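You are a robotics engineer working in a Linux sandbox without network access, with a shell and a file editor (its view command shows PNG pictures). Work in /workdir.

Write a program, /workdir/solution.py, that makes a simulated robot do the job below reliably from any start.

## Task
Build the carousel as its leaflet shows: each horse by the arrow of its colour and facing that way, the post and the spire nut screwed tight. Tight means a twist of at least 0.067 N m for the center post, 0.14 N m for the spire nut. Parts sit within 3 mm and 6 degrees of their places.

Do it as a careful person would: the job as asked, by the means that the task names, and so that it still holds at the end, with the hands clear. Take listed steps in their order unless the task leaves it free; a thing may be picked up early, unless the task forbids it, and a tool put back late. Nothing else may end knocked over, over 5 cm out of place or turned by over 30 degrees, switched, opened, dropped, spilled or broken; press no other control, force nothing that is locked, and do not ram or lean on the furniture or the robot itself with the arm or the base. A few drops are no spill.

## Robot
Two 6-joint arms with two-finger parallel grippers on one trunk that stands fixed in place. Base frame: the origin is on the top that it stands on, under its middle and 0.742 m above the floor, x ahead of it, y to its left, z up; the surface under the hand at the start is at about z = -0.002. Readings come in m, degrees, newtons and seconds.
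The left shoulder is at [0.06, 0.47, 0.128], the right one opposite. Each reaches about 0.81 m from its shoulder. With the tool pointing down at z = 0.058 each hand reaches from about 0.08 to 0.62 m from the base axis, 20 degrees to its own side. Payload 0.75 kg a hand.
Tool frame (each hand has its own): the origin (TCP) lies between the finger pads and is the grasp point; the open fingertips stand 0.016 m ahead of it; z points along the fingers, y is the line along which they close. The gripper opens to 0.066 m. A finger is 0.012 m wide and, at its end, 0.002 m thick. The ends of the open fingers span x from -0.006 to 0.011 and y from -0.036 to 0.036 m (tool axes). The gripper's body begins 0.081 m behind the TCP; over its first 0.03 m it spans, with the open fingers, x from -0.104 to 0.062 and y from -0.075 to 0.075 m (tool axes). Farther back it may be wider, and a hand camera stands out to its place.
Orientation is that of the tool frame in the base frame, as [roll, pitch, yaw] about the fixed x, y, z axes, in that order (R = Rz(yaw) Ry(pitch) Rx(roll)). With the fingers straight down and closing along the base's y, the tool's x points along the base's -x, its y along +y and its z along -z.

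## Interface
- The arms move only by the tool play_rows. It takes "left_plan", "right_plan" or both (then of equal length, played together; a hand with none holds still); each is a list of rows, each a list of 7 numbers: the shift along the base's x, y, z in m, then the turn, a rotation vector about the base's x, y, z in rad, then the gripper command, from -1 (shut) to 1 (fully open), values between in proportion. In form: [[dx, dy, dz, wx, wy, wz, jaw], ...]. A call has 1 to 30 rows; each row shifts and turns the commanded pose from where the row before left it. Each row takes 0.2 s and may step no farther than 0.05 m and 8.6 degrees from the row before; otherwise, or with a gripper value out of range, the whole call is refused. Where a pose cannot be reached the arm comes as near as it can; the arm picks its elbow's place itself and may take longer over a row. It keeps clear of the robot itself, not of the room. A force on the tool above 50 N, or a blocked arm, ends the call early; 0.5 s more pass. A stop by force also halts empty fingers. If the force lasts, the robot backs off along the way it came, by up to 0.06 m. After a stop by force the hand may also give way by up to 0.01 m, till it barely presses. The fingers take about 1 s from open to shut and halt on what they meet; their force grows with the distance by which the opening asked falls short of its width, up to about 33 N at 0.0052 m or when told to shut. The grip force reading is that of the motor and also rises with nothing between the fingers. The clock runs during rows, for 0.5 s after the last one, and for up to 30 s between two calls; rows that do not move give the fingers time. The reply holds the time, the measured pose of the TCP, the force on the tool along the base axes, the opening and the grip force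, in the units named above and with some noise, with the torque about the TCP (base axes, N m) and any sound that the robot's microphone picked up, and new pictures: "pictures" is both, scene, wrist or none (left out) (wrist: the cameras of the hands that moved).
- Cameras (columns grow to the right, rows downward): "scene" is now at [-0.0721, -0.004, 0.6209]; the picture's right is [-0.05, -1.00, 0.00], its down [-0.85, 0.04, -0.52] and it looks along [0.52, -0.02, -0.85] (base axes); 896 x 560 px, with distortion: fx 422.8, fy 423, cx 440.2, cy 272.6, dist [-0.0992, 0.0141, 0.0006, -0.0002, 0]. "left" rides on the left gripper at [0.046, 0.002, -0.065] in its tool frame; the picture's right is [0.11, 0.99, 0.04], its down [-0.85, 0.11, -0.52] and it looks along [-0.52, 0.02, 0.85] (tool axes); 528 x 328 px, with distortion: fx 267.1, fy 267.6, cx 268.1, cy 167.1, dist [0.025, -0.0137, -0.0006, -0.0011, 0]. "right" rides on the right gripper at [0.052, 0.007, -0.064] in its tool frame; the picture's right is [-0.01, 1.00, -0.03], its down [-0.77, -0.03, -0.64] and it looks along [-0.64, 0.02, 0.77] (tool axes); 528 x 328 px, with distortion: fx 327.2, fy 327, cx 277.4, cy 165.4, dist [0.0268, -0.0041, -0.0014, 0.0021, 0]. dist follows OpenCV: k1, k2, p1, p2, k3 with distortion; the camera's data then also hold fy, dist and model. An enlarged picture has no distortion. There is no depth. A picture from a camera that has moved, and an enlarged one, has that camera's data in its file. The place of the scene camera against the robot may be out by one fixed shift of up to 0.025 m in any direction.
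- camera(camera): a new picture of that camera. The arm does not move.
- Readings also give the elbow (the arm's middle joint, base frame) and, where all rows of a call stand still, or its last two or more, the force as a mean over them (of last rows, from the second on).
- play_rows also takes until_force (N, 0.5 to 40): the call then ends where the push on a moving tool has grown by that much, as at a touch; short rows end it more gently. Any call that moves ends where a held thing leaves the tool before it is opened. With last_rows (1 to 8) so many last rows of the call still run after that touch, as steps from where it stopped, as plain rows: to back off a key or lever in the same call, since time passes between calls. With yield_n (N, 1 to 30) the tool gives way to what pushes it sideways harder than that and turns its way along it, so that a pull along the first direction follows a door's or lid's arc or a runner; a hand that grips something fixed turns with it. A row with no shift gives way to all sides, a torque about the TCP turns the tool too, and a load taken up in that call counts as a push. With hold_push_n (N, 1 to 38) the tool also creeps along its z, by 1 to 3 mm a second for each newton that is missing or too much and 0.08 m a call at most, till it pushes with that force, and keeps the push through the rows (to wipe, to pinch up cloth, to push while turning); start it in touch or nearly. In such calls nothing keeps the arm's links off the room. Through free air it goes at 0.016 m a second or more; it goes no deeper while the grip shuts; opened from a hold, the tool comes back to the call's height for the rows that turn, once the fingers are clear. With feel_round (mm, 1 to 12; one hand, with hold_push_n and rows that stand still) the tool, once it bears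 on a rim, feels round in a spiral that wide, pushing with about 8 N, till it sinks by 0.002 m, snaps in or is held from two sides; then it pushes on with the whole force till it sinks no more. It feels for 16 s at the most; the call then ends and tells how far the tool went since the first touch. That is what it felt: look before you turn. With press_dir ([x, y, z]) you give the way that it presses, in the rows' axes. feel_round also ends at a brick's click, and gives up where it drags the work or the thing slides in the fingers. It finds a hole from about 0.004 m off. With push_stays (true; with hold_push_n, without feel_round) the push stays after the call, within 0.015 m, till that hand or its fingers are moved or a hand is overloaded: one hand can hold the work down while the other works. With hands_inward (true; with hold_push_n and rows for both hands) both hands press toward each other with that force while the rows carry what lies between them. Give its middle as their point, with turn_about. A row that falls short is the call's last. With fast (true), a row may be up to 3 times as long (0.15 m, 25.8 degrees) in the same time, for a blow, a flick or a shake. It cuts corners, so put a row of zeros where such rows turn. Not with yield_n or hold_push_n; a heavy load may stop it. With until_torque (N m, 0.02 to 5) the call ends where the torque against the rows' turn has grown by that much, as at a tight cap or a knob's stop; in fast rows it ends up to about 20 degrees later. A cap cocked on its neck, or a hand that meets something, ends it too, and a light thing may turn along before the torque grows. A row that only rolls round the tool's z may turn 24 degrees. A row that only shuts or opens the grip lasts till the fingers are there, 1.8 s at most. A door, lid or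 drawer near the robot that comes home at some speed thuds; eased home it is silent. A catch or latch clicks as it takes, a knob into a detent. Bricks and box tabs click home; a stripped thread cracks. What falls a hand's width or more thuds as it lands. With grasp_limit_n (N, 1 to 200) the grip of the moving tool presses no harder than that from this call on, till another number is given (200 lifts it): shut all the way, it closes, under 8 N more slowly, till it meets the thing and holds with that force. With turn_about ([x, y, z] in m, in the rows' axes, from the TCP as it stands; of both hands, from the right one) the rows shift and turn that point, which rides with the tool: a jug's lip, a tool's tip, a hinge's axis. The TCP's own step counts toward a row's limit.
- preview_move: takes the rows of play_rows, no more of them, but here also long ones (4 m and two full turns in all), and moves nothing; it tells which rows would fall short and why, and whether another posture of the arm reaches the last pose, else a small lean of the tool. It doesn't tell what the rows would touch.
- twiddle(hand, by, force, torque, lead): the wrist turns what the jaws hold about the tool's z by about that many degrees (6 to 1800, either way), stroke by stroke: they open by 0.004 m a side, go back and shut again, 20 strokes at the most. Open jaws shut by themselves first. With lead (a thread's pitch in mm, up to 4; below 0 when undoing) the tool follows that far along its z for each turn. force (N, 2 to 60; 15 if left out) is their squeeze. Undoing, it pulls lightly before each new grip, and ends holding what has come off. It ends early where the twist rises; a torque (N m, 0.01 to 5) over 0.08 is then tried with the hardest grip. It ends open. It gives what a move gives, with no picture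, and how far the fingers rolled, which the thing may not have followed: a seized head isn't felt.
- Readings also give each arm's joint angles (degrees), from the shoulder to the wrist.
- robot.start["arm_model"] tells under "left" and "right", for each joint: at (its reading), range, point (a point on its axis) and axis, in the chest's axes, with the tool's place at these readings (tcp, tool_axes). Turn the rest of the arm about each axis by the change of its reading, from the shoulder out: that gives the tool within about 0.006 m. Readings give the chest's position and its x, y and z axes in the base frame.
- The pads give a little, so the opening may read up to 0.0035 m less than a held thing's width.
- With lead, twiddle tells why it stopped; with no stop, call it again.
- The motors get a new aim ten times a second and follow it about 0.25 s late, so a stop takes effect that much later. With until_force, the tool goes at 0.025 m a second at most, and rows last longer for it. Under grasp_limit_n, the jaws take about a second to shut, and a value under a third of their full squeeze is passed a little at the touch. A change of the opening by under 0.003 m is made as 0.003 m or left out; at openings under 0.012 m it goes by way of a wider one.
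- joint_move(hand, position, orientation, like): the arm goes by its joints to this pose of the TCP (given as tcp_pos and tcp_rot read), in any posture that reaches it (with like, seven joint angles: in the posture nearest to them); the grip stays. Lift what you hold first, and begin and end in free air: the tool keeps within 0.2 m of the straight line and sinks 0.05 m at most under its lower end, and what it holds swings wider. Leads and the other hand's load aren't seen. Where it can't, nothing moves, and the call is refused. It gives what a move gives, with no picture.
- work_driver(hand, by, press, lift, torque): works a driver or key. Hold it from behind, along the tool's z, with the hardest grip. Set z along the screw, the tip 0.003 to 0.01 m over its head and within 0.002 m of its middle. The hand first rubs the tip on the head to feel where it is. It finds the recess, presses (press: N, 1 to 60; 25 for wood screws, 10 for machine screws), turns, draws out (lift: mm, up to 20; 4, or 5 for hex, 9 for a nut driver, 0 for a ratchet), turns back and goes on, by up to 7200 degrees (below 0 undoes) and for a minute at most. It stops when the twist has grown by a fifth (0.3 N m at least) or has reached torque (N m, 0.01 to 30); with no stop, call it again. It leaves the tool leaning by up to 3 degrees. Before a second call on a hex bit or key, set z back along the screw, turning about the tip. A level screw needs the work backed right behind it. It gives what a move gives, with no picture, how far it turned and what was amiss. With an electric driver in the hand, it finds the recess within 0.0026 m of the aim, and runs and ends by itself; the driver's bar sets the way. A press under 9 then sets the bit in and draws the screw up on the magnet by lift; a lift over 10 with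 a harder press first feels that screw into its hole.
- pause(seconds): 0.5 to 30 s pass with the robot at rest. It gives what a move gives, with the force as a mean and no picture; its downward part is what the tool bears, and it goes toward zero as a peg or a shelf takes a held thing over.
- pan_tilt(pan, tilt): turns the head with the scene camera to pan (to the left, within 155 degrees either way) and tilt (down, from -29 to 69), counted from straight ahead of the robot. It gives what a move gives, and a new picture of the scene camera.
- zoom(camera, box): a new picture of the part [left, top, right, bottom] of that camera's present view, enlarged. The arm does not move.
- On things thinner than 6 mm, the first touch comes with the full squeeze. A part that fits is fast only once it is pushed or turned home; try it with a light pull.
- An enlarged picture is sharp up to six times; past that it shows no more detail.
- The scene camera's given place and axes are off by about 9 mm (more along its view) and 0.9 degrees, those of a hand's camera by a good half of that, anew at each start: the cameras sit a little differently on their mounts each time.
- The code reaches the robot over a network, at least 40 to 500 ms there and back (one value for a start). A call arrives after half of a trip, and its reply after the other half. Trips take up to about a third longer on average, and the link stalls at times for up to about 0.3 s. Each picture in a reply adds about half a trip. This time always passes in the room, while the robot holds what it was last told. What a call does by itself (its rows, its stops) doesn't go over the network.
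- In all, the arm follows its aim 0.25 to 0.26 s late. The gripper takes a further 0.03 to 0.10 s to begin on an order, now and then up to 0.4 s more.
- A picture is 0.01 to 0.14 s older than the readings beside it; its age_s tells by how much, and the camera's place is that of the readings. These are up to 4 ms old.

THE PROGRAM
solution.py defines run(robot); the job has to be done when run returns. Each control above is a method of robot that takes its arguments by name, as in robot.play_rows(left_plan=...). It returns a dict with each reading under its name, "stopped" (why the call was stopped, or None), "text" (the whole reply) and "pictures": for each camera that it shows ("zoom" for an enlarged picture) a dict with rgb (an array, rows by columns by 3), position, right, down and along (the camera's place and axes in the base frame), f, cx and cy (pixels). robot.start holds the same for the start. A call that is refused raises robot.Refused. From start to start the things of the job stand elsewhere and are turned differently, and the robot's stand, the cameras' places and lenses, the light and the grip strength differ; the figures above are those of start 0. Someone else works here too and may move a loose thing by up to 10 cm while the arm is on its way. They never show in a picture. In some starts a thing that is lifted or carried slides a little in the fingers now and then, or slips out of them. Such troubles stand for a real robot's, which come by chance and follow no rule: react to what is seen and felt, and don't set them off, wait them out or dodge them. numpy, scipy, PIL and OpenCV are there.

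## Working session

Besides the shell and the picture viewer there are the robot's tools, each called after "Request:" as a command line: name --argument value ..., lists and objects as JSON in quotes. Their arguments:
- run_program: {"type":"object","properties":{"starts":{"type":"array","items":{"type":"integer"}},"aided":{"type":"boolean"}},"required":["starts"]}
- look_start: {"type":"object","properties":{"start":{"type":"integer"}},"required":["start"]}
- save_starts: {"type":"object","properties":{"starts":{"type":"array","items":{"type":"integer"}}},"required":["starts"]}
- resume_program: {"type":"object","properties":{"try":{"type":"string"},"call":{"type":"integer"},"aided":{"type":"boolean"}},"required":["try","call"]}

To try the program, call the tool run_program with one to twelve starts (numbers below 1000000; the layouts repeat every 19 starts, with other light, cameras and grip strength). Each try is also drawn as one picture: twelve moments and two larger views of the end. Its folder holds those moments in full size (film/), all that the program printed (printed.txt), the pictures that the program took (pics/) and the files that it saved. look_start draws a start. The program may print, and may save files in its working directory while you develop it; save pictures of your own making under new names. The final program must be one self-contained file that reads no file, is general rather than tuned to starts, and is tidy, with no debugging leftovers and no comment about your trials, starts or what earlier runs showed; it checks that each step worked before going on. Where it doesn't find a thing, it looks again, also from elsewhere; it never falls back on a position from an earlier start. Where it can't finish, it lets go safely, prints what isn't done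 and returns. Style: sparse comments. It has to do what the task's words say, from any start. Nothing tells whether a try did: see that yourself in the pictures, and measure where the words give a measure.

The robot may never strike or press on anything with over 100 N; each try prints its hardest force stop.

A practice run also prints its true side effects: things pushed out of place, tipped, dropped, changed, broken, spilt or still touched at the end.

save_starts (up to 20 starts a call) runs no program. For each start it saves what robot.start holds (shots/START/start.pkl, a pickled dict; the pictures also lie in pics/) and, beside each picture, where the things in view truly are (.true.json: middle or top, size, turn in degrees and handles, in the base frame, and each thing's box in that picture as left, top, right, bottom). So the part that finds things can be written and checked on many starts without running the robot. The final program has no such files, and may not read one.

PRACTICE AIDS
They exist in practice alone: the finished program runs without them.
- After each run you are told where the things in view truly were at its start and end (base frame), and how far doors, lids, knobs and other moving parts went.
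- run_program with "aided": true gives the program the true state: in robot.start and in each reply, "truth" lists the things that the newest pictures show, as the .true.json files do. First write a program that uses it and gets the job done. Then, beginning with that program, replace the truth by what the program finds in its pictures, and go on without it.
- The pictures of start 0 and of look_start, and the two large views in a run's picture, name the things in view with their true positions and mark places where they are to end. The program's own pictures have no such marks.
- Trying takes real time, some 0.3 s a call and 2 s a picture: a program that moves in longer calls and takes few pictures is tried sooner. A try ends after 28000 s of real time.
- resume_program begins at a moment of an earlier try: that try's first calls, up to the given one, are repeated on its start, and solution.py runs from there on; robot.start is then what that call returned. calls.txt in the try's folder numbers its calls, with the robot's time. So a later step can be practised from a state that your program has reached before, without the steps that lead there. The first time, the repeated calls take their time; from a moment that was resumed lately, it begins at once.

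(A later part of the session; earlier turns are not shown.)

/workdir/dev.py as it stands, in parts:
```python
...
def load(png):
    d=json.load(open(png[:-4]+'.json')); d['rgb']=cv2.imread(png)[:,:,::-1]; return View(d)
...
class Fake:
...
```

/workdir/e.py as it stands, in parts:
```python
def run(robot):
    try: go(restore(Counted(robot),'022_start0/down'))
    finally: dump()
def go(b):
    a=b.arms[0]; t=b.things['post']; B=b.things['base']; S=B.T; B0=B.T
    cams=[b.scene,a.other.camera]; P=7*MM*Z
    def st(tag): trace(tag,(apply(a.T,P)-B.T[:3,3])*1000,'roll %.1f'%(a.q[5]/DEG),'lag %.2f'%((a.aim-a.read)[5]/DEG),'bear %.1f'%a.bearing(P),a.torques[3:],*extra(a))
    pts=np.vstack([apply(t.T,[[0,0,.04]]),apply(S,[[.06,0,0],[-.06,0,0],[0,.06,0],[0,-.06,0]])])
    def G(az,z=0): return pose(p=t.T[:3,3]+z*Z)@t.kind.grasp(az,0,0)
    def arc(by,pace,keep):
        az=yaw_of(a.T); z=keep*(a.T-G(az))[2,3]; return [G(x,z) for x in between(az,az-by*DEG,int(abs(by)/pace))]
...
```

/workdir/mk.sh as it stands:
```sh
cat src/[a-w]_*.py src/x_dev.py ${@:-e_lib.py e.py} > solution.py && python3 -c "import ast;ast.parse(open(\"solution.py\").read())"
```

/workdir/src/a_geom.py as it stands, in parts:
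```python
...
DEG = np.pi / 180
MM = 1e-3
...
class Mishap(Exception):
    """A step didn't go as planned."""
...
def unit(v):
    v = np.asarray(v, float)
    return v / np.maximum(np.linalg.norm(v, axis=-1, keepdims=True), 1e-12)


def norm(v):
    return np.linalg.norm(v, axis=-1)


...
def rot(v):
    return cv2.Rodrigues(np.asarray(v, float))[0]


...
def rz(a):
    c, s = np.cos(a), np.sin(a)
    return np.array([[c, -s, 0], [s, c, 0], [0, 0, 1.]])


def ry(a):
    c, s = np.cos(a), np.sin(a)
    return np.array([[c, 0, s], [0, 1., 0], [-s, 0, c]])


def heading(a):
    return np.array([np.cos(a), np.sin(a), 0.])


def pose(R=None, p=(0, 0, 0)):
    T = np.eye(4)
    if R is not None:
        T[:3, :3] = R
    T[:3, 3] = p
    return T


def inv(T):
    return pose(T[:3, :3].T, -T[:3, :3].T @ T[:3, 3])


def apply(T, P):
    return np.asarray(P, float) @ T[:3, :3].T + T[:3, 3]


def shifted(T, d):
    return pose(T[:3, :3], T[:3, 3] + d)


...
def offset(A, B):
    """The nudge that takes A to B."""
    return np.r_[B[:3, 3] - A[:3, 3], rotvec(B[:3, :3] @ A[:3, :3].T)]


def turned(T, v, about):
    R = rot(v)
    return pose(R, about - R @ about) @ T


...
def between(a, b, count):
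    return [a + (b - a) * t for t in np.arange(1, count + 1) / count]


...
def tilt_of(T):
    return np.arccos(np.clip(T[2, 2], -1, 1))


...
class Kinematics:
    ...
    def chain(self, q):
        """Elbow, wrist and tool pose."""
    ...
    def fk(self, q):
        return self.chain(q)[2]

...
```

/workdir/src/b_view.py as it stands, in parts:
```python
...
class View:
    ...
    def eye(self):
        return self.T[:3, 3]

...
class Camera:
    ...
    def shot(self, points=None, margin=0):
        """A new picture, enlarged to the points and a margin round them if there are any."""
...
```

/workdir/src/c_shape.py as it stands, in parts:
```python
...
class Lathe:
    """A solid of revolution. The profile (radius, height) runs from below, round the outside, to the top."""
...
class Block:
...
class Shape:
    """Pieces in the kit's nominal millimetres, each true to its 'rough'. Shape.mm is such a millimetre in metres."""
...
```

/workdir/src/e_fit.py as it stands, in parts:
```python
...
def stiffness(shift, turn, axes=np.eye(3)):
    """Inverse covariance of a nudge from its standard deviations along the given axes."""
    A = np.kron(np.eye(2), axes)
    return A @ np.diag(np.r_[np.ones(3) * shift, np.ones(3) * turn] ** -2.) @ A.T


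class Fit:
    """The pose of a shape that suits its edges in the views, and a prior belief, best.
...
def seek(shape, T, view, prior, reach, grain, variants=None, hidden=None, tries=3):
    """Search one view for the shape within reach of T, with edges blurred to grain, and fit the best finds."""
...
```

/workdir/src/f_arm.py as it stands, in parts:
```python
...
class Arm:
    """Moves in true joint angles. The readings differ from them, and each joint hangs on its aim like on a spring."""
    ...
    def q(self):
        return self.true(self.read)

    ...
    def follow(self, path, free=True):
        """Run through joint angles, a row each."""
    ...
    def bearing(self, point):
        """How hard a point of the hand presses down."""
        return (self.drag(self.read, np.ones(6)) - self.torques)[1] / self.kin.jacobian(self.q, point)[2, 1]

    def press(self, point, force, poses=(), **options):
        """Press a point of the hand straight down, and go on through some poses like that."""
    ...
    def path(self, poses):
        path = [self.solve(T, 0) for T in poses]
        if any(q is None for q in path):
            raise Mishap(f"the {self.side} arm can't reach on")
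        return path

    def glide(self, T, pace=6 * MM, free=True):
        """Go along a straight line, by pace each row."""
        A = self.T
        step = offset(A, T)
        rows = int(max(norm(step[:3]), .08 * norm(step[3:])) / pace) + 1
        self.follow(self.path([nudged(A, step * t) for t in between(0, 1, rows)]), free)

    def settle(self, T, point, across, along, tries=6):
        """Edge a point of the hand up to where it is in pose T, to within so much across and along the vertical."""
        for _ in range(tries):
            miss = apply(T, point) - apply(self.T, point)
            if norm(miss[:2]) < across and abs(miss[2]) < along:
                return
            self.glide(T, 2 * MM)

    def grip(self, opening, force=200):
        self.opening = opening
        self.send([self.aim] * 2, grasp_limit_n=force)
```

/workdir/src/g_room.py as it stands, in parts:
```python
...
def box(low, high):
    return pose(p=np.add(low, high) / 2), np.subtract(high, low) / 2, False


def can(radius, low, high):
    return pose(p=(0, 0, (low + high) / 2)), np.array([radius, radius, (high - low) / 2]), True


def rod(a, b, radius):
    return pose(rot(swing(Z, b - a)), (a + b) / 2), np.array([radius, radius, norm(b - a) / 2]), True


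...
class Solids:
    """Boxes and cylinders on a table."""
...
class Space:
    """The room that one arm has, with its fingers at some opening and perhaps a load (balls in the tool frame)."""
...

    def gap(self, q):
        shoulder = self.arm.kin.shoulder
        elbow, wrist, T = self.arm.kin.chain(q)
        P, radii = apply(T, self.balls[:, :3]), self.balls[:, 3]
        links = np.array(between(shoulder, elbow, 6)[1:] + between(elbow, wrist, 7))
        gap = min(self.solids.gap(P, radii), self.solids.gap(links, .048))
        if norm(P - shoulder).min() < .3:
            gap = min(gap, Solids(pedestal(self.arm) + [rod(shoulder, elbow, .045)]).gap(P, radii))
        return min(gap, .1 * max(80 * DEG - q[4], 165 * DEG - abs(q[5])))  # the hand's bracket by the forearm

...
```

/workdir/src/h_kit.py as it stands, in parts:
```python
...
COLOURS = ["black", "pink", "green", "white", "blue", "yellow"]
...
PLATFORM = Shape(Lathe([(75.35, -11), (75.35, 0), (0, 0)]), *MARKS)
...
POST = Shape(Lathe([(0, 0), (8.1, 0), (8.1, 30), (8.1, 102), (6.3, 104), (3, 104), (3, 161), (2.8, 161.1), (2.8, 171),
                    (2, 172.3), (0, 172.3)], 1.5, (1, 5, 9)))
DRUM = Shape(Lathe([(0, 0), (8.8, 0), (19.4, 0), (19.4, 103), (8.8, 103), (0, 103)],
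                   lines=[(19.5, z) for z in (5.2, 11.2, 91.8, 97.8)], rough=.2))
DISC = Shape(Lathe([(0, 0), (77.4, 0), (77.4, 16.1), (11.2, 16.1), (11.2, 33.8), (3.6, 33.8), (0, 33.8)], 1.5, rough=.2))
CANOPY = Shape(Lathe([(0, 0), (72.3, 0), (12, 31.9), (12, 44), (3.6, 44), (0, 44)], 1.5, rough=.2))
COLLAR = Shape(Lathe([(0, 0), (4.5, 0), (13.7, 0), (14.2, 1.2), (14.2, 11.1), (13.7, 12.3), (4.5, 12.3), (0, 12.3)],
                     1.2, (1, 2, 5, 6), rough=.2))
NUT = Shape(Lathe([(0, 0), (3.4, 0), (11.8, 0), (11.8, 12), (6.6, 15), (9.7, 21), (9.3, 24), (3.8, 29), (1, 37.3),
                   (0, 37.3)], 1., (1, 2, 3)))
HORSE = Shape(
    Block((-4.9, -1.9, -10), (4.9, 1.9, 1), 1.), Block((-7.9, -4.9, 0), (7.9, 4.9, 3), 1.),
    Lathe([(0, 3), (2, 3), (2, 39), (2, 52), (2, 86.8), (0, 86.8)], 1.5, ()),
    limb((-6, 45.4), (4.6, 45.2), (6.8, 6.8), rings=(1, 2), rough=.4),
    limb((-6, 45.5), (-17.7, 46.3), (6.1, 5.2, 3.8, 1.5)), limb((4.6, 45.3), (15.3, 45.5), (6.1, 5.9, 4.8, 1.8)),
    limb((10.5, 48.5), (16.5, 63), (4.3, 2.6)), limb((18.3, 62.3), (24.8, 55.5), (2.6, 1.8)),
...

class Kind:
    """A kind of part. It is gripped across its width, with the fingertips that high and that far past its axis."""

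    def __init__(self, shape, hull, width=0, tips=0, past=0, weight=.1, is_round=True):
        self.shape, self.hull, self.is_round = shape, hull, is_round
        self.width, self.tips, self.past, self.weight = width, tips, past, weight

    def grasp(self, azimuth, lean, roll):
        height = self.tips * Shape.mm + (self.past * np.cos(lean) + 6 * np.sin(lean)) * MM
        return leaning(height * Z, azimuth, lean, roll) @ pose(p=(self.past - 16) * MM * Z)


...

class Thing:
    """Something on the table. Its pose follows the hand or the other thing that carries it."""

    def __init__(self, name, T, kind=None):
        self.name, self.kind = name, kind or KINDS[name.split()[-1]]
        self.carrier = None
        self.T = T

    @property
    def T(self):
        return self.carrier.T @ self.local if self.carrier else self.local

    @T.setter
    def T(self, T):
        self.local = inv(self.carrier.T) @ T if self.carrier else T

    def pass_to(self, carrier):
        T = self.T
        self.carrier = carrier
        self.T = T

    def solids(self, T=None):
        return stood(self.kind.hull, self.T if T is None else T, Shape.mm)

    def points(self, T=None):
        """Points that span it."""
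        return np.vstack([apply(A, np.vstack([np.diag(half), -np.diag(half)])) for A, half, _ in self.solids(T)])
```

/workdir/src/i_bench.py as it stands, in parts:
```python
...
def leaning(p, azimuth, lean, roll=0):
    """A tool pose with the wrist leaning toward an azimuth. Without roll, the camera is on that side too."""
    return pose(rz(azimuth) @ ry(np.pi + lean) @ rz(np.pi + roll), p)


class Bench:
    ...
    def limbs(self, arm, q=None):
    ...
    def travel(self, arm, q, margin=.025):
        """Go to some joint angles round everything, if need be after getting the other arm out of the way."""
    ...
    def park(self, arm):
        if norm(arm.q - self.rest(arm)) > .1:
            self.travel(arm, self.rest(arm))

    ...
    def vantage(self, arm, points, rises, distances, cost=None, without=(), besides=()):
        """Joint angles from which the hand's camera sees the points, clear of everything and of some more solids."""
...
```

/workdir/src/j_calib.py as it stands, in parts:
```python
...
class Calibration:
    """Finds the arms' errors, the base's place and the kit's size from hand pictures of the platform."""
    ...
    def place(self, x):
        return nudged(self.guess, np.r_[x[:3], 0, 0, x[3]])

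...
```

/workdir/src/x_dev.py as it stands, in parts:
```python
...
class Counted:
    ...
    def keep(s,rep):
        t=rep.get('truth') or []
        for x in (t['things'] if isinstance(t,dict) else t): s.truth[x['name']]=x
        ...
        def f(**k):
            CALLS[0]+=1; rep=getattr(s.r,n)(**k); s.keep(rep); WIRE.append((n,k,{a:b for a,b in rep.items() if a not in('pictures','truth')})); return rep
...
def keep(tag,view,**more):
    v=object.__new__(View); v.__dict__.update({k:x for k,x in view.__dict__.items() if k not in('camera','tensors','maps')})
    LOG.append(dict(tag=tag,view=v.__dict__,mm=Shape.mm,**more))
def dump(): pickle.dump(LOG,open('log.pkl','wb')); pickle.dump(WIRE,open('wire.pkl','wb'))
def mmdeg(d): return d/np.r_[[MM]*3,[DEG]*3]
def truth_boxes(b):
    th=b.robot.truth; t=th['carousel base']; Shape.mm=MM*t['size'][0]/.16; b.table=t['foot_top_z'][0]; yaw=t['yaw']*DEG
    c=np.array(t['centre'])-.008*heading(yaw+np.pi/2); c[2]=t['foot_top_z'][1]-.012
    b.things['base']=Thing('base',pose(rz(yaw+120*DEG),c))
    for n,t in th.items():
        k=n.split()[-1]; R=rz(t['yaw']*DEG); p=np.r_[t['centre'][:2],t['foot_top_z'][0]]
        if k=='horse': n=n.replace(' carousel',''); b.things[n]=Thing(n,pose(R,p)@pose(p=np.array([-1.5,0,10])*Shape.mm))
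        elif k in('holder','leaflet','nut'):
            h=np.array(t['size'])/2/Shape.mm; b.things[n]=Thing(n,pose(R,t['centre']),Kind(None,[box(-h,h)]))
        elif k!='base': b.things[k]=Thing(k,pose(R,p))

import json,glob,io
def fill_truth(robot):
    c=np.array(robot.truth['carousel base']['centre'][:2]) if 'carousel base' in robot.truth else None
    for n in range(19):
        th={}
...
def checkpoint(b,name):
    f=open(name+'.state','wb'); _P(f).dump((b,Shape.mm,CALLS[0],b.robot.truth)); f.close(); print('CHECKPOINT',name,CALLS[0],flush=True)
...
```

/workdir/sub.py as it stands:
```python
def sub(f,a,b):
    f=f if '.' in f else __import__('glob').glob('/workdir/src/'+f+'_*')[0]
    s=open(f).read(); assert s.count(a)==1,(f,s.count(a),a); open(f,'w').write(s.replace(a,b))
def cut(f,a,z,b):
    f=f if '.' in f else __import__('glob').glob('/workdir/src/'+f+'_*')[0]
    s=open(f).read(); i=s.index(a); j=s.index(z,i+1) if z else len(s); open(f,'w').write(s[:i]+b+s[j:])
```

```bash
cd /workdir && python3 - <<'E'
from sub import *
cut('h','class Kind:','class Thing:','''TIP = Shape(Lathe([(0, 140), (3, 140), (3, 161), (2.8, 161.1), (2.8, 171), (2, 172.3), (0, 172.3)], .6, (5,)))
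RACK = Shape(Block((-138.5, -30.8, 0), (138.5, 30.8, 18.3), 4., .5))
HOLDER = Shape(Block((-30.7, -30.7, 0), (30.7, 30.7, 30.8), 2., .5))


class Kind:
    """A kind of part. It is gripped across its width, with the fingertips that high and that far past its axis."""

    def __init__(self, shape, hull, width=0, tips=0, past=0, weight=.1, is_round=True):
        self.shape, self.hull, self.is_round = shape, hull, is_round
        self.width, self.tips, self.past, self.weight = width, tips, past, weight
        self.top = max(T[2, 3] + half[2] for T, half, _ in hull)

    def grasp(self, azimuth, lean, roll):
        rise = max(self.past * np.cos(lean), self.past * np.sin(lean) / 3) + 6 * np.sin(lean)
        return leaning((self.tips * Shape.mm + rise * MM) * Z, azimuth, lean, roll) @ pose(p=-self.pinch)

    @property
    def pinch(self):
        """Where its axis crosses the tool's."""
        return (16 - self.past) * MM * Z

    @property
    def opening(self):
        return self.width * Shape.mm + 12 * MM

    def standoff(self, G):
        """A grasp drawn back till the fingers are clear."""
        return G @ pose(p=-max(.04, .02 + (self.top - self.tips) * Shape.mm * G[2, 2] ** 8) * Z)


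KINDS = {
    "base": Kind(PLATFORM, [can(81, -59, -11), can(76, -11, 0), can(4, 0, 12),
                            rod(70 * heading(-30 * DEG) - 30 * Z, 98 * heading(-30 * DEG) - 30 * Z, 16)], is_round=False),
    "rack": Kind(RACK, [box((-139, -31, 0), (139, 31, 18.3))], is_round=False),
    "holder": Kind(HOLDER, [box((-31, -31, 0), (31, 31, 31))], is_round=False),
    "post": Kind(POST, [can(8.2, 0, 104), can(3.2, 104, 173)], 16.2, 87, 10, 1.5),
    "horse": Kind(HORSE, [box((-25, -7, 24), (21, 7, 53)), box((10, -4, 53), (27, 4, 67)), can(2.2, 3, 87),
                          box((-8, -5, -10), (8, 5, 3))], 4, 70, 9, is_round=False),
    "drum": Kind(DRUM, [can(19.6, 0, 103)], 38.8, 86, 9, .5),
    "disc": Kind(DISC, [can(77.5, 0, 16), can(11.3, 16, 34)], 22.4, 19.5, 9, .8),
    "canopy": Kind(CANOPY, [can(72.5 - 7.5 * i, max(4 * i - 3, 0), 4 * i + 1) for i in range(8)] + [can(12, 29, 44)],
                   24, 33.5, 6, .5),
    "collar": Kind(COLLAR, [can(14.3, 0, 12.3)], 28.4, 2.5, 5),
    "nut": Kind(NUT, [can(11.8, 0, 12), can(9.7, 12, 27), can(3, 27, 37.3)], 23.6, 2.5, 5, .3)}


''')
open('src/h_kit.py','a').write('''

class Place:
    """Where a part rests on a holder, or on the table. The part comes free that many millimetres higher up.

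    It meets the marks, a shape that belongs to the holder, at the height of entry."""

    def __init__(self, holder, local, free=0, marks=None, entry=None):
        self.holder, self.local, self.marks = holder, local, marks
        self.free, self.entry = free * Shape.mm, (free if entry is None else entry) * Shape.mm

    @property
    def T(self):
        return self.holder.T @ pose(self.local[:3, :3], self.local[:3, 3] * Shape.mm) if self.holder else self.local
''')
sub('h','''        self.carrier = None
        self.T = T

    @property
    def T(self):
        return self.carrier''','''        self.carrier = self.place = None
        self.T = T

    @property
    def T(self):
        return self.carrier''')
sub('g','''    def gap(self, q):
        shoulder = self.arm.kin.shoulder
        elbow, wrist, T = self.arm.kin.chain(q)
        P, radii = apply(T, self.balls[:, :3]), self.balls[:, 3]
''','''    def gaps(self, q):
        """The gap at the fingertips, and that at all the rest."""
        tips = self.balls[:, 2] > -12 * MM
        P = apply(self.arm.kin.fk(q), self.balls[tips, :3])
        return self.solids.gap(P, self.balls[tips, 3], .01), self.gap(q, ~tips)

    def gap(self, q, which=slice(None)):
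        shoulder = self.arm.kin.shoulder
        elbow, wrist, T = self.arm.kin.chain(q)
        P, radii = apply(T, self.balls[which, :3]), self.balls[which, 3]
''')
open('src/k_plan.py','w').write('''

# ---------------------------------------------------------------- choosing hands and grasps

LEANS = np.array([0, 10, 20, 30, 40, 50, 62, 75, 90, 105]) * DEG
AZIMUTHS = np.arange(0, 360, 15) * DEG
REGRASP = 5.


def beyond(excess, scale):
    return (max(excess, 0) / scale) ** 2


def awkwardness(arm, q):
    """A stretched arm is sloppy, and a wrist that is straight or far turned leaves no room for corrections."""
    return (beyond(60 * DEG + arm.kin.bend - q[2], 20 * DEG) + beyond(abs(q[4] - 72 * DEG) - 36 * DEG, 15 * DEG)
            + beyond(abs(q[3]), 130 * DEG) + beyond(abs(q[5]) - 110 * DEG, 70 * DEG))


def grasp_prices(bench, arm, part, T, free):
    """For each lean, roll and azimuth, how bad it is to take a part from a pose or to leave it there."""
    kind = part.kind
    space = Space(arm, bench.space(arm, [part], alone=True).solids, kind.opening)
    own = Solids(part.solids(np.eye(4)))
    prices = np.full((len(LEANS), 2, len(AZIMUTHS)), np.inf)
    for i, roll, k in np.ndindex(prices.shape):
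        G = kind.grasp(AZIMUTHS[k], LEANS[i], roll * np.pi)
        poses = [T @ G, shifted(T @ G, (free + .015) * Z), T @ kind.standoff(G)]
        qs = list(itertools.takewhile(lambda q: q is not None, map(arm.solve, poses)))
        if len(qs) < 3 or np.ptp(qs, axis=0).max() > 75 * DEG:
            continue
        tips, rest = space.gaps(qs[0])
        tips = min(tips, own.gap(apply(G, space.balls[:, :3]), space.balls[:, 3]))
        if tips > .5 * MM and rest > 2 * MM:
            rest = min(rest, space.gaps(qs[1])[1], space.gaps(qs[2])[1])
            prices[i, roll, k] = (max(awkwardness(arm, q) for q in qs) + beyond(4 * MM - tips, 3 * MM)
                                  + beyond(15 * MM - rest, 7 * MM) + beyond(LEANS[i], 80 * DEG)) if rest > 2 * MM else np.inf
    return prices


def plan(bench, part, goal, relays):
    """The first leg of the best way to a place: an arm, its grasp, where it goes and how the part is turned there."""
    places, legs = [goal], {}
    prices = [[grasp_prices(bench, arm, part, T, free) for arm in bench.arms]
              for T, free in ((part.T, part.place.free if part.place else 0), (goal.T, goal.free))]
    for more in ([], relays):
        places += more
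        prices += [[grasp_prices(bench, arm, part, place.T, place.free) for arm in bench.arms] for place in more]
        costs = np.zeros((len(prices),) * 2)
        for i, j in itertools.permutations(range(len(prices)), 2):
            a, b = np.array(prices[i]), np.array(prices[j])
            both = np.array([a + np.roll(b, -n, -1) for n in range(len(AZIMUTHS) if part.kind.is_round else 1)])
            legs[i, j] = np.unravel_index(both.argmin(), both.shape)
            costs[i, j] = both.min() + REGRASP
        totals, after = dijkstra(costs.T, indices=1, return_predecessors=True)
        if totals[0] < 2.2 * REGRASP:
            break
    if np.isinf(totals[0]):
        raise Mishap(f"no hand can bring the {part.name} to its place")
    turn, side, lean, roll, azimuth = legs[0, after[0]]
    trace("plan", part.name, totals[0] - REGRASP, "LR"[side], "lean %d roll %d" % (round(LEANS[lean] / DEG), roll), "relay" * int(after[0] > 1))
    return bench.arms[side], part.kind.grasp(AZIMUTHS[azimuth], LEANS[lean], roll * np.pi), places[after[0] - 1], AZIMUTHS[turn]
''')
cut('x','def truth_boxes','import json,glob','''def truth_boxes(b):
    th=b.robot.truth; t=th['carousel base']; Shape.mm=MM*t['size'][0]/.16; b.table=t['foot_top_z'][0]; yaw=t['yaw']*DEG
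    c=np.array(t['centre'])-.008*heading(yaw+np.pi/2); c[2]=t['foot_top_z'][1]-.012
    b.things['base']=Thing('base',pose(rz(yaw+120*DEG),c))
    for n,t in th.items():
        k=n.split()[-1]; R=rz(t['yaw']*DEG); p=np.r_[t['centre'][:2],t['foot_top_z'][0]]
        if k=='horse': n=n.replace(' carousel',''); b.things[n]=Thing(n,pose(R,p)@pose(p=np.array([-1.5,0,10])*Shape.mm))
        elif k=='holder': k='rack' if 'horse' in n else k; b.things[k]=Thing(k,pose(R,p))
        elif k=='leaflet':
            h=np.array(t['size'])/Shape.mm; s=np.sign((c-p)@R[:,1]); a=np.array([0,s*h[1]/2,0]); L=rot(s*26*DEG*X)
            b.things[k]=Thing(k,pose(R,p),Kind(None,[(pose(L,a)@pose(p=(0,-s*30,h[2]/2/.9)),np.array([h[0]/2,30,h[2]/2/.9]),False)]))
        elif k=='nut': R=R@ry(99*DEG); b.things[k]=Thing(k,pose(R,np.r_[(p-R[:,2]*18.6*Shape.mm)[:2],b.table+11.7*Shape.mm]))
        elif k!='base': b.things[k]=Thing(k,pose(R,p))

''')
E
cat > t.py <<'E'
from dev import *
def goals(b):
    B=b.things['base']
    G={'post':Place(B,pose(p=3*Z),9,PLATFORM)}
    for c in ('green','pink','black','yellow','blue','white'): G[c+' horse']=Place(B,pose(rz(COLOURS.index(c)*60*DEG))@pose(rz(np.pi/2),X*51.93),10,PLATFORM)
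    for k,z in (('drum',0),('disc',104),('canopy',107),('collar',151),('nut',166)): G[k]=Place(B,pose(p=z*Z),172.3-z,TIP)
    return G
import builtins
def trace(*a): print(' %s:%.1f%s%s%s'%(a[1].split()[0],a[2],a[3],a[4].replace('lean ','').replace(' roll ','/'),'*' if a[5] else ''),end='')
import dev; dev.trace=trace
for n in map(int,sys.argv[1:]):
    b=Bench(Fake(n)); truth_boxes(b); G=goals(b); t0=time.time(); print(n,end=' ')
    for k,t in b.things.items():
        if 'horse' in k: t.place=Place(None,t.T,10)
    b.things['post'].place=Place(None,b.things['post'].T,25)
    slots=[g for k,g in G.items() if 'horse' in k]+[t.place for k,t in b.things.items() if 'horse' in k]
    for k,g in G.items():
        t=b.things[k]
        if k=='nut': t.T=turned(t.T,Z*np.random.default_rng(n).uniform(0,7),t.T[:3,3])
        R=[Place(None,s.T@pose(rz(a)),10) for s in slots for a in (0,np.pi) if all(norm(s.T[:3,3]-o.T[:3,3])>.01 for o in b.things.values())] if 'horse' in k else []
        try:
            for i in range(3):
                a,_,p,turn=plan(b,t,g,R); t.T=p.T; t.place=p
                if p is g: break
        except Mishap: print(' '+k+':FAIL',end=''); t.T=g.T
    print(' %ds'%(time.time()-t0),flush=True)
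E
export OMP_NUM_THREADS=1; (python3 t.py 0 1 2 3 4 5 6 7 8 9 > /tmp/a &  python3 t.py 10 11 12 13 14 15 16 17 18 > /tmp/b; wait); cat /tmp/a /tmp/b
```

```text
0  post:0.1L20/0 green:0.0L10/0 pink:0.2L20/1 black:0.3L20/0 yellow:1.5L40/1 blue:0.7L40/0 white:0.2L20/0 drum:0.9L40/0 disc:0.7R40/0 canopy:0.7R40/0 collar:0.7R30/0 nut:FAIL 17s
1  post:0.1L20/0 green:0.2L10/0 pink:0.0L10/0 black:0.2L20/0 yellow:0.5R30/0 blue:0.7L40/1 white:0.3L20/1 drum:1.0L40/0 disc:0.7R40/0 canopy:0.6R40/0 collar:0.7R30/0 nut:2.0L50/1 13s
2  post:0.3R30/0 green:0.3L20/0 pink:0.4L30/1 black:0.5L30/0 yellow:0.8R40/0 blue:5.4L0/0* blue:0.4R30/0 white:0.2R20/0 drum:0.3R30/0 disc:0.1R10/0 canopy:0.0R10/0 collar:0.3R10/1 nut:FAIL 36s
3  post:0.0L10/0 green:0.0L10/0 pink:0.0L10/0 black:0.1L10/0 yellow:0.2L20/1 blue:0.8L30/0 white:0.1L10/0 drum:0.3L30/0 disc:0.7R40/0 canopy:0.8R40/0 collar:0.6L30/0 nut:6.5R90/1 22s
4  post:0.1L20/0 green:0.3L10/1 pink:0.0L10/0 black:0.0L10/0 yellow:0.2L20/0 blue:2.4L30/0 white:0.4L30/1 drum:0.6L30/0 disc:0.2R20/0 canopy:0.2R20/0 collar:0.4R20/0 nut:2.2R75/1 24s
5  post:0.3L30/0 green:0.2L20/0 pink:0.2L20/1 black:0.5L30/1 yellow:1.2L40/1 blue:0.8R40/0 white:0.3L30/0 drum:0.6R30/0 disc:0.4R20/0 canopy:0.4R30/0 collar:0.4R20/0 nut:1.7R50/1 19s
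6  post:0.1L20/0 green:0.0L10/0 pink:0.0L10/0 black:0.4L20/1 yellow:0.7L30/1 blue:4.2L30/0 white:0.4L30/0 drum:0.7R40/0 disc:0.4R30/0 canopy:0.3R30/0 collar:0.5R20/0 nut:FAIL 19s
7  post:0.1L20/0 green:0.0L10/0 pink:0.0L10/1 black:0.3L20/1 yellow:0.6L30/1 blue:0.8R40/0 white:0.2L20/0 drum:0.7L40/0 disc:0.6R30/0 canopy:0.7R30/0 collar:0.7R30/0 nut:FAIL 19s
8  post:0.3R30/0 green:0.3L20/0 pink:0.4L30/1 black:0.7L30/1 yellow:1.6L50/1 blue:0.8R40/0 white:0.4R30/0 drum:0.8R40/0 disc:0.2R10/0 canopy:0.2R20/0 collar:0.3R10/0 nut:5.3R105/1 18s
9  post:0.6R40/0 green:0.4L30/0 pink:0.5L30/1 black:0.9L30/0 yellow:0.4R30/0 blue:1.1R50/0 white:1.3L40/0 drum:3.1L62/1 disc:0.1R10/0 canopy:0.1R10/0 collar:0.3R10/0 nut:FAIL 17s
10  post:0.1L20/0 green:0.1L10/0 pink:0.1L10/0 black:0.3L20/1 yellow:0.9L30/1 blue:2.3L30/0 white:0.2L20/0 drum:0.7L40/0 disc:0.4R20/0 canopy:0.3R20/0 collar:0.6R30/0 nut:8.4R105/1 20s
11  post:0.3R30/0 green:0.5L30/0 pink:0.4L30/1 black:0.4L30/0 yellow:0.3R20/0 blue:1.3R40/0 white:0.1R10/0 drum:0.3R30/0 disc:0.1R10/0 canopy:0.1R10/0 collar:0.3R10/0 nut:2.1R75/1 16s
12  post:0.4R30/0 green:0.4R30/0 pink:0.8L30/1 black:0.2R10/0 yellow:0.2R20/0 blue:2.1R50/0 white:0.8R40/0 drum:0.2R20/0 disc:0.1R10/0 canopy:0.0R10/0 collar:0.3R10/0 nut:FAIL 15s
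13  post:0.4R30/0 green:0.3L20/0 pink:0.4L30/1 black:0.6L30/0 yellow:1.8R50/0 blue:0.0R10/0 white:0.4R30/0 drum:0.2R20/0 disc:0.1R0/1 canopy:0.0R0/1 collar:0.3R10/0 nut:1.6R62/0 22s
14  post:0.0R0/1 green:0.1R10/1 pink:0.1R10/0 black:0.0R10/1 yellow:0.1R10/1 blue:0.1R10/1 white:0.0R10/1 drum:0.1R20/0 disc:0.7L40/0 canopy:0.7L40/0 collar:0.9L30/0 nut:FAIL 25s
15  post:0.3R30/0 green:0.5R30/0 pink:0.8L30/1 black:0.7L40/0 yellow:2.1L50/0 blue:0.9R40/0 white:5.1L40/0 drum:0.5R30/0 disc:0.1R10/0 canopy:0.0R10/0 collar:0.3R10/0 nut:2.2R50/1 23s
16  post:0.1L20/0 green:0.2L20/0 pink:0.0L10/1 black:0.2L20/0 yellow:0.4L30/1 blue:2.2L30/1 white:0.2L20/0 drum:0.4L30/0 disc:0.2R10/0 canopy:0.1R10/0 collar:0.4R10/0 nut:2.0R50/1 23s
17  post:0.0L10/0 green:0.0L10/0 pink:0.0L10/1 black:0.1L20/1 yellow:0.9L30/1 blue:0.2L20/0 white:0.0L10/0 drum:0.3L30/0 disc:0.5R30/0 canopy:0.5R30/0 collar:0.6R30/0 nut:6.3R90/1 20s
18  post:0.1L10/0 green:0.0L10/0 pink:0.0L10/0 black:0.1L10/1 yellow:0.5R30/0 blue:0.3L20/0 white:0.0L10/0 drum:0.4L30/0 disc:0.7L30/0 canopy:0.8R40/0 collar:1.0R40/1 nut:8.4L105/1 19s
```

```bash
cd /workdir && python3 - <<'E'
from sub import *
sub('h','''    def points(self, T=None):''','''    def belief(self, shift, lift, tilt, yaw):
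        """How firmly its pose is known. A round thing's turn about its own axis stays as it is."""
        H = stiffness([shift, shift, lift], [tilt, tilt, yaw])
        H[3:, 3:] += 1e8 * self.kind.is_round * np.outer(self.T[:3, 2], self.T[:3, 2])
        return H

    def points(self, T=None):''')
open('src/m_work.py','w').write('''

# ---------------------------------------------------------------- taking and placing

class Watch:
    """Cameras trained on a place. Each is tied to the place's marks, so that they all agree there."""

    def __init__(self, bench, place, part):
        self.bench, self.place, self.part = bench, place, part
        self.ties = {}

    def span(self):
        mouth = self.place.T[:3, 3] + self.place.free * Z
        return mouth + (.012 if self.place.marks is TIP else .035) * np.array([X, -X, Y, -Y, -.3 * Z])

    def views(self, cameras, points):
        holder, views = self.place.holder, [camera.shot(points, .01) for camera in cameras]
        for view in views:
            told, tied = self.ties.get(view.camera, (0, None))
            view.slack = .7 * MM if view.camera.arm else 3 * MM
            if np.allclose(told, view.T, atol=2e-4):
                view.T, view.slack = tied, .3 * view.slack ** .5 * MM ** .5
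        if holder:
            unscreened = [holder] + [self.bench.things["post"]] * (self.place.marks is TIP)
            fit = Fit(self.place.marks, holder.T, views, holder.belief(MM, .01 * MM, 1e-4, 1e-4 if self.place.marks is TIP else .02),
                      4 * MM, self.bench.screen(unscreened))
            trace("  marks", fit, mmdeg(offset(holder.T, fit.T))[[0, 1, 5]], *fit.shifts * 1000)
            holder.T = fit.T
            for view, shift, support in zip(views, fit.shifts, fit.supports):
                if support > 15:
                    view.T, view.slack = shifted(view.T, -shift), 0
                    self.ties[view.camera] = view.camera.T, view.T
        for view in views:
            if view.slack < .6 * MM:
                view.slack = .15 * MM
        return views

    def gauge(self, cameras):
        """Measure the part. Returns how far it is beside its place, and how far above."""
        part = self.part
        views = self.views(cameras, np.vstack([self.span(), part.points()]))
        fit = Fit(part.kind.shape, part.T, views, part.belief(3 * MM, 3 * MM, .04, .05), 4 * MM, self.bench.screen([part]))
        trace("  gauge", fit, mmdeg(offset(part.T, fit.T)), "at", mmdeg(offset(self.place.T, fit.T))[:3], "tilt %.1f" % (tilt_of(fit.T) / DEG))
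        part.T = fit.T
        miss = part.T[:3, 3] - self.place.T[:3, 3]
        return norm(miss[:2]), miss[2]


class Hands:
    def __init__(self, bench):
        self.bench = bench

    def locate(self, arm, part, reach):
        bench, shape = self.bench, part.kind.shape
        views = [camera.shot(part.points(), reach + .008) for camera in (arm.camera, bench.scene)]
        views[1].slack = 3 * MM
        belief, screen = part.belief(reach / 2, MM, .015, .1), bench.screen([part])
        fit = seek(shape, part.T, views[0], belief, reach, MM, hidden=screen)
        fit = Fit(shape, part.T, views, belief, 3 * MM, screen, fit.T)
        trace("  locate", fit, mmdeg(offset(part.T, fit.T)), fit.shifts[1] * 1000)
        part.T = fit.T

    def take(self, arm, part, G):
        kind = part.kind
        arm.grip(kind.opening)
        self.bench.travel(arm, arm.path([part.T @ kind.standoff(G)])[0])
        self.locate(arm, part, .012)
        T = part.T @ G
        arm.glide(T @ pose(p=-.02 * Z))
        arm.settle(T @ pose(p=-.02 * Z), kind.pinch, 1.5 * MM, 2.5 * MM)
        arm.glide(T, 3 * MM)
        arm.settle(T, kind.pinch, .8 * MM, 1.2 * MM)
        arm.grip(0)
        trace("  gap %.1f" % (arm.gap * 1000), mmdeg(offset(T, arm.T)))
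        if abs(arm.gap + MM - kind.width * Shape.mm) > 2 * MM + .05 * arm.gap:
            raise Mishap(f"the fingers missed the {part.name}")
        part.pass_to(arm)
        free = part.place.free if part.place else 0
        arm.load, part.place = part, None
        arm.glide(shifted(arm.T, (free + .015) * Z), 2.5 * MM, free=False)

    def observe(self, arm, watch, poses):
        """Bring the other hand's camera to where it sees a place from the side, across the head's line of sight."""
        bench, part, place = self.bench, watch.part, watch.place
        mouth = place.T[:3, 3] + place.free * Z
        solids = [s for T in poses for s in bench.limbs(arm, arm.path([T])[0])]
        if part.carrier is arm:
            solids += part.solids(shifted(poses[-1] @ part.local, .03 * Z))
        head = unit((bench.scene.T[:3, 3] - mouth) * [1, 1, 0])
        rises = (8, 16, 26) if place.marks is TIP else (22, 32, 44)
        q = bench.vantage(arm.other, mouth + np.outer([-.009, 0, .012], Z), rises, (.2, .24, .29), lambda way: 1.5 * abs(way @ head),
                          [part, bench.things["post"]][:1 + (place.marks is TIP)], solids)
        if q is None:
            raise Mishap(f"no camera can watch the {part.name}")
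        if arm.other.opening < Arm.OPEN:
            bench.park(arm.other)
            arm.other.grip(Arm.OPEN)
        bench.travel(arm.other, q)
        watch.views([bench.scene, arm.other.camera], watch.span())

    def put(self, arm, place, turn):
        part = arm.load
        watch, cameras = Watch(self.bench, place, part), [self.bench.scene, arm.other.camera, arm.camera]

        def tool(height):
            return shifted(place.T @ pose(rz(turn)) @ inv(part.local), height * Z)

        self.observe(arm, watch, [tool(0), tool(place.free + .014)])
        self.bench.travel(arm, arm.path([tool(place.free + .014)])[0], .02)
        aside, above = watch.gauge(cameras)
        for attempt in range(10):
            if aside > .5 * MM or attempt % 2 == 0:
                arm.glide(tool(place.entry + 3.5 * MM), 3 * MM, above > place.free + 5 * MM)
                arm.settle(tool(place.entry + 3.5 * MM), part.local[:3, 3], .6 * MM, 2 * MM)
            arm.glide(tool(max(place.entry - 6 * MM, -2 * MM)), 2 * MM, free=False)
            aside, above = watch.gauge(cameras)
            if above < max(place.entry - 2.5 * MM, 2 * MM) and aside < 3 * MM:
                break
        else:
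            raise Mishap(f"the {part.name} doesn't go in")
        for push in (2 * MM, 4 * MM, 7 * MM):
            arm.glide(tool(-push), 2.5 * MM, free=False)
            trace("  bearing %.1f" % arm.bearing(part.kind.pinch))
            if watch.gauge(cameras[:2])[1] < MM:
                break
        return watch

    def release(self, arm, place):
        part, kind = arm.load, arm.load.kind
        G = inv(part.local)
        part.pass_to(place.holder)
        arm.load, part.place = None, place
        arm.grip(kind.opening)
        arm.glide(part.T @ kind.standoff(G), 4 * MM)
''')
open('e_lib.py','w').write('''def goals(b):
    B=b.things['base']
    G={'post':Place(B,pose(p=3.4*Z),8.6,PLATFORM)}
    for c in ('green','pink','black','yellow','blue','white'): G[c+' horse']=Place(B,pose(rz(COLOURS.index(c)*60*DEG))@pose(rz(np.pi/2),X*51.93),10,PLATFORM)
    for k,z in (('drum',0),('disc',104),('canopy',107),('collar',151),('nut',166)): G[k]=Place(B,pose(p=z*Z),172.3-z,TIP,104 if k=='drum' else None)
    return G
def calibrated(robot):
    robot=Counted(robot); fill_truth(robot); b=Bench(robot); truth_boxes(b)
    for a in b.arms: b.park(a)
    keep('scene',b.scene.shot()); truth_boxes(b); B0=b.things['base'].T
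    c=Calibration(b)
    for a in b.arms: c.run(a); b.park(a)
    D=c.base.T@inv(B0); D=pose(p=c.base.T[:3,3]-B0[:3,3])
    for t in b.things.values():
        if t is not c.base: t.T=D@t.T
    B=c.base; b.table=B.T[2,3]-59*Shape.mm
    v=b.scene.shot(B.T[:3,3],.12); f=seek(PLATFORM,B.T,v,stiffness(.03,.03),.05,2*MM); trace('scene',f,mmdeg(offset(B.T,f.T)))
    b.scene.fix=inv(b.scene.lens.told)@B.T@inv(f.T)@v.T
    keep('scene2',b.scene.shot(),T=B.T)
    for k,t in b.things.items():
        if 'horse' in k: t.place=Place(None,t.T,10)
    b.things['post'].place=Place(None,b.things['post'].T,25)
    checkpoint(b,'cal')
    return b
def extra(a): return [l for l in a.reply['text'].split('\\n') if not l.startswith(('left','right','chest','head','time'))]
''')
open('src/k_plan.py','a').write('''

def plan_strokes(bench, part):
    """The arm, lean, roll and the first and last azimuth for turning an upright part clockwise."""
    options = []
    for arm in bench.arms:
        prices = grasp_prices(bench, arm, part, pose(p=part.T[:3, 3]), -.01)
        for (i, roll, k), count in itertools.product(np.argwhere(prices < 10), range(2, 9)):
            price = prices[i, roll, k - np.arange(count + 1)].max() + 6 / count + count * LEANS[i] ** 2 / 4
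            options.append((price, arm, LEANS[i], roll * np.pi, AZIMUTHS[k], AZIMUTHS[k] - AZIMUTHS[count]))
    best = min(options, key=lambda o: o[0], default=[np.inf])
    if np.isinf(best[0]):
        raise Mishap(f"no hand can turn the {part.name}")
    trace("strokes", best[0], best[1].side, np.array(best[2:]) / DEG)
    return best[1:]
''')
open('src/n_screw.py','w').write('''
    def screw(self, part, home, pitch, torque):
        kind = part.kind
        arm, lean, roll, first, last = plan_strokes(self.bench, part)
        watch, cameras = Watch(self.bench, home, part), [self.bench.scene, arm.other.camera]

        def tool(azimuth):
            return pose(p=part.T[:3, 3]) @ kind.grasp(azimuth, lean, roll)

        def arc(a, b, pace):
            sunk = (apply(arm.T, kind.pinch) - apply(tool(a), kind.pinch))[2]
            return [shifted(tool(x), sunk * Z) for x in between(a, b, int(abs(b - a) / pace) + 1)]

        def st(tag): trace(tag, (apply(arm.T, kind.pinch) - apply(tool(0), kind.pinch)) * 1000, "bear %.1f" % arm.bearing(kind.pinch), "tq %.2f" % arm.torques[5], "gap %.1f" % (arm.gap * 1000), *extra(arm))
        self.observe(arm, watch, [tool(a) for a in np.linspace(first, last, 4)])
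        arm.grip(kind.opening)
        self.bench.travel(arm, arm.path([kind.standoff(tool(first))])[0])
        aside, above = watch.gauge(cameras + [arm.camera])
        arm.glide(tool(first), 3 * MM)
        firm = 0
        for _ in range(40):
            arm.settle(tool(first), kind.pinch, MM, 1.5 * MM)
            arm.grip(0)
            st("grip")
            count = 1 if above > .8 * MM else 4
            for a, b in zip(np.linspace(first, last, count + 1), between(first, last, count)):
                arm.press(kind.pinch, 2, arc(a, b, 6 * DEG))
                st(" turn")
                firm += arm.torques[5] > .13
            arm.grip(kind.opening)
            arm.follow(arm.path([tool(x) for x in between(last, first, int((first - last) / (8 * DEG)))]))
            aside, above = watch.gauge(cameras)
            if firm > 4 and above < MM:
                break
        arm.glide(kind.standoff(tool(first)), 4 * MM)
''')
open('e.py','w').write('''def run(robot):
    try: go(calibrated(robot))
    finally: dump()
def go(b,skip=0):
    H=Hands(b); B=b.things['base']
    for k,g in list(goals(b).items())[skip:]:
        t=b.things[k]; a,G,p,turn=plan(b,t,g,[]); H.take(a,t,G); w=H.put(a,p,turn); H.release(a,p); w.gauge([b.scene,a.other.camera])
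        if k=='post': H.screw(t,Place(B,pose(),0,PLATFORM),1.25,.067)
        checkpoint(b,k.split()[0])
''')
E
sh mk.sh
```

```text
(no output)
```

Request:
run_program --starts '[11]' --aided true

```text
start 11: the program crashed; ended at 1163 s after 663 calls; force stops 0; side effects: mb finial is still touched; picture: runs/027_start11/film.png
truly, at the start (base frame, m): carousel base middle [0.28, -0.094, 0.029], turned -79.0 degrees; white carousel horse middle [0.124, 0.061, 0.052], turned 12.0 degrees; blue carousel horse middle [0.095, 0.204, 0.052], turned 12.0 degrees; yellow carousel horse middle [0.114, 0.109, 0.052], turned 12.0 degrees; black carousel horse middle [0.105, 0.156, 0.052], turned 12.0 degrees; pink carousel horse middle [0.075, 0.299, 0.052], turned 12.0 degrees; green carousel horse middle [0.085, 0.251, 0.052], turned 12.0 degrees; mirror drum middle [0.446, -0.178, 0.047], turned 52.0 degrees; ceiling disc middle [0.302, -0.522, 0.01], turned 113.0 degrees; striped canopy middle [0.236, -0.27, 0.015], turned 66.0 degrees; canopy collar middle [0.48, -0.305, -0.002], turned 140.0 degrees; center post middle [0.404, 0.0, 0.09], turned -179.0 degrees; spire nut middle [0.388, -0.297, 0.003], turned 81.0 degrees; post holder middle [0.404, 0.0, 0.008], turned -66.0 degrees; carousel leaflet middle [0.576, 0.06, 0.131], turned -76.0 degrees; horse holder middle [0.098, 0.18, 0.002], turned -78.0 degrees
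truly, at the end (base frame, m): carousel base middle [0.278, -0.093, 0.029], turned -83.0 degrees; mirror drum middle [0.269, -0.094, 0.108], turned 98.0 degrees; ceiling disc middle [0.269, -0.095, 0.168], turned -179.0 degrees; striped canopy middle [0.27, -0.095, 0.191], turned 90.0 degrees; canopy collar middle [0.269, -0.095, 0.221], turned -178.0 degrees; center post middle [0.269, -0.094, 0.145], turned -29.0 degrees; spire nut middle [0.27, -0.094, 0.254], turned 165.0 degrees; post holder middle [0.404, 0.001, 0.008], turned -66.0 degrees; carousel leaflet middle [0.576, 0.06, 0.131], turned -76.0 degrees; horse holder middle [0.098, 0.179, 0.002], turned -79.0 degrees
n10 st0] [-0.1  -0.09  0.  ] [0. 0. 0.] [-0.01  0.01 -0.  ] [ 0.   -0.11 -0.  ]
c617   gauge [#194 0.00 0.63 0.44 n109 st1] [ 0.59  1.53  0.2   1.45 -1.68  0.02] at [1.55 1.56 5.78] tilt 3.0
c623   marks [#195 0.00 0.39 0.26 n8 st0] [ 0.14  0.   -0.  ] [0. 0. 0.] [-0.    0.01 -0.  ] [ 0.11 -0.04  0.  ]
c623   gauge [#196 0.00 0.62 0.34 n96 st0] [ 0.11 -0.09  0.09 -0.31 -1.15 -0.02] at [1.39 0.8  5.79] tilt 2.3
c632   marks [#197 0.00 0.47 0.51 n21 st0] [0.12 0.1  0.  ] [0. 0. 0.] [-0.01  0.02 -0.  ] [ 0.15 -0.1  -1.08]
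c632   gauge [#198 0.00 0.62 0.43 n106 st1] [-1.21 -0.95  0.11 -1.07  1.76 -0.01] at [-0.84 -2.07  6.64] tilt 1.0
c638   marks [#199 0.00 0.51 0.37 n12 st2] [-0.04 -1.32  0.  ] [0. 0. 0.] [ 0.01 -0.01  0.  ] [-0.1  -0.55 -0.02]
c638   gauge [#200 0.00 0.66 0.45 n113 st0] [ 0.35  0.52 -0.4   0.62 -0.07  0.01] at [-0.    0.3   5.57] tilt 0.8
c645   marks [#201 0.00 0.44 0.41 n10 st0] [-0.11 -0.4   0.  ] [0. 0. 0.] [-0.01  0.02 -0.  ] [ 0.04 -0.33  0.  ]
c645   gauge [#202 0.00 0.64 0.45 n111 st0] [ 0.13  0.17  0.18  0.41 -0.26  0.  ] at [0.62 0.3  5.56] tilt 1.1
c651   marks [#203 0.00 0.53 0.45 n11 st0] [-0.29 -0.3   0.  ] [0. 0. 0.] [-0.01  0.02 -0.  ] [-0.04 -0.3  -0.  ]
c651   gauge [#204 0.00 0.66 0.42 n109 st0] [-0.67 -0.06  0.21 -0.5   0.74 -0.  ] at [0.28 0.21 5.67] tilt 0.2
c656   marks [#205 0.00 0.34 0.32 n9 st0] [ 0.12 -0.23  0.  ] [0. 0. 0.] [-0.01  0.01 -0.  ] [ 0.1  -0.18  0.  ]
c656   gauge [#206 0.00 0.65 0.46 n114 st0] [ 0.3   0.01 -0.18  0.53 -0.2   0.01] at [0.53 0.17 5.58] tilt 1.2
c663   marks [#207 0.00 0.44 0.37 n10 st0] [-0.03 -0.03  0.  ] [0. 0. 0.] [-0.01  0.01 -0.  ] [ 0.06 -0.13  0.  ]
c663   gauge [#208 0.00 0.66 0.46 n114 st0] [ 0.11 -0.07  0.    0.11  0.01  0.  ] at [0.28 0.53 5.55] tilt 0.8
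Traceback (most recent call last):
  File "solution.py", line 1576, in run
    try: go(calibrated(robot))
         ~~^^^^^^^^^^^^^^^^^^^
  File "solution.py", line 1581, in go
    t=b.things[k]; a,G,p,turn=plan(b,t,g,[]); H.take(a,t,G); w=H.put(a,p,turn); H.release(a,p); w.gauge([b.scene,a.other.camera])
                                                               ~~~~~^^^^^^^^^^
  File "solution.py", line 1419, in put
    raise Mishap(f"the {part.name} doesn't go in")
<run_path>.Mishap: the nut doesn't go in
```

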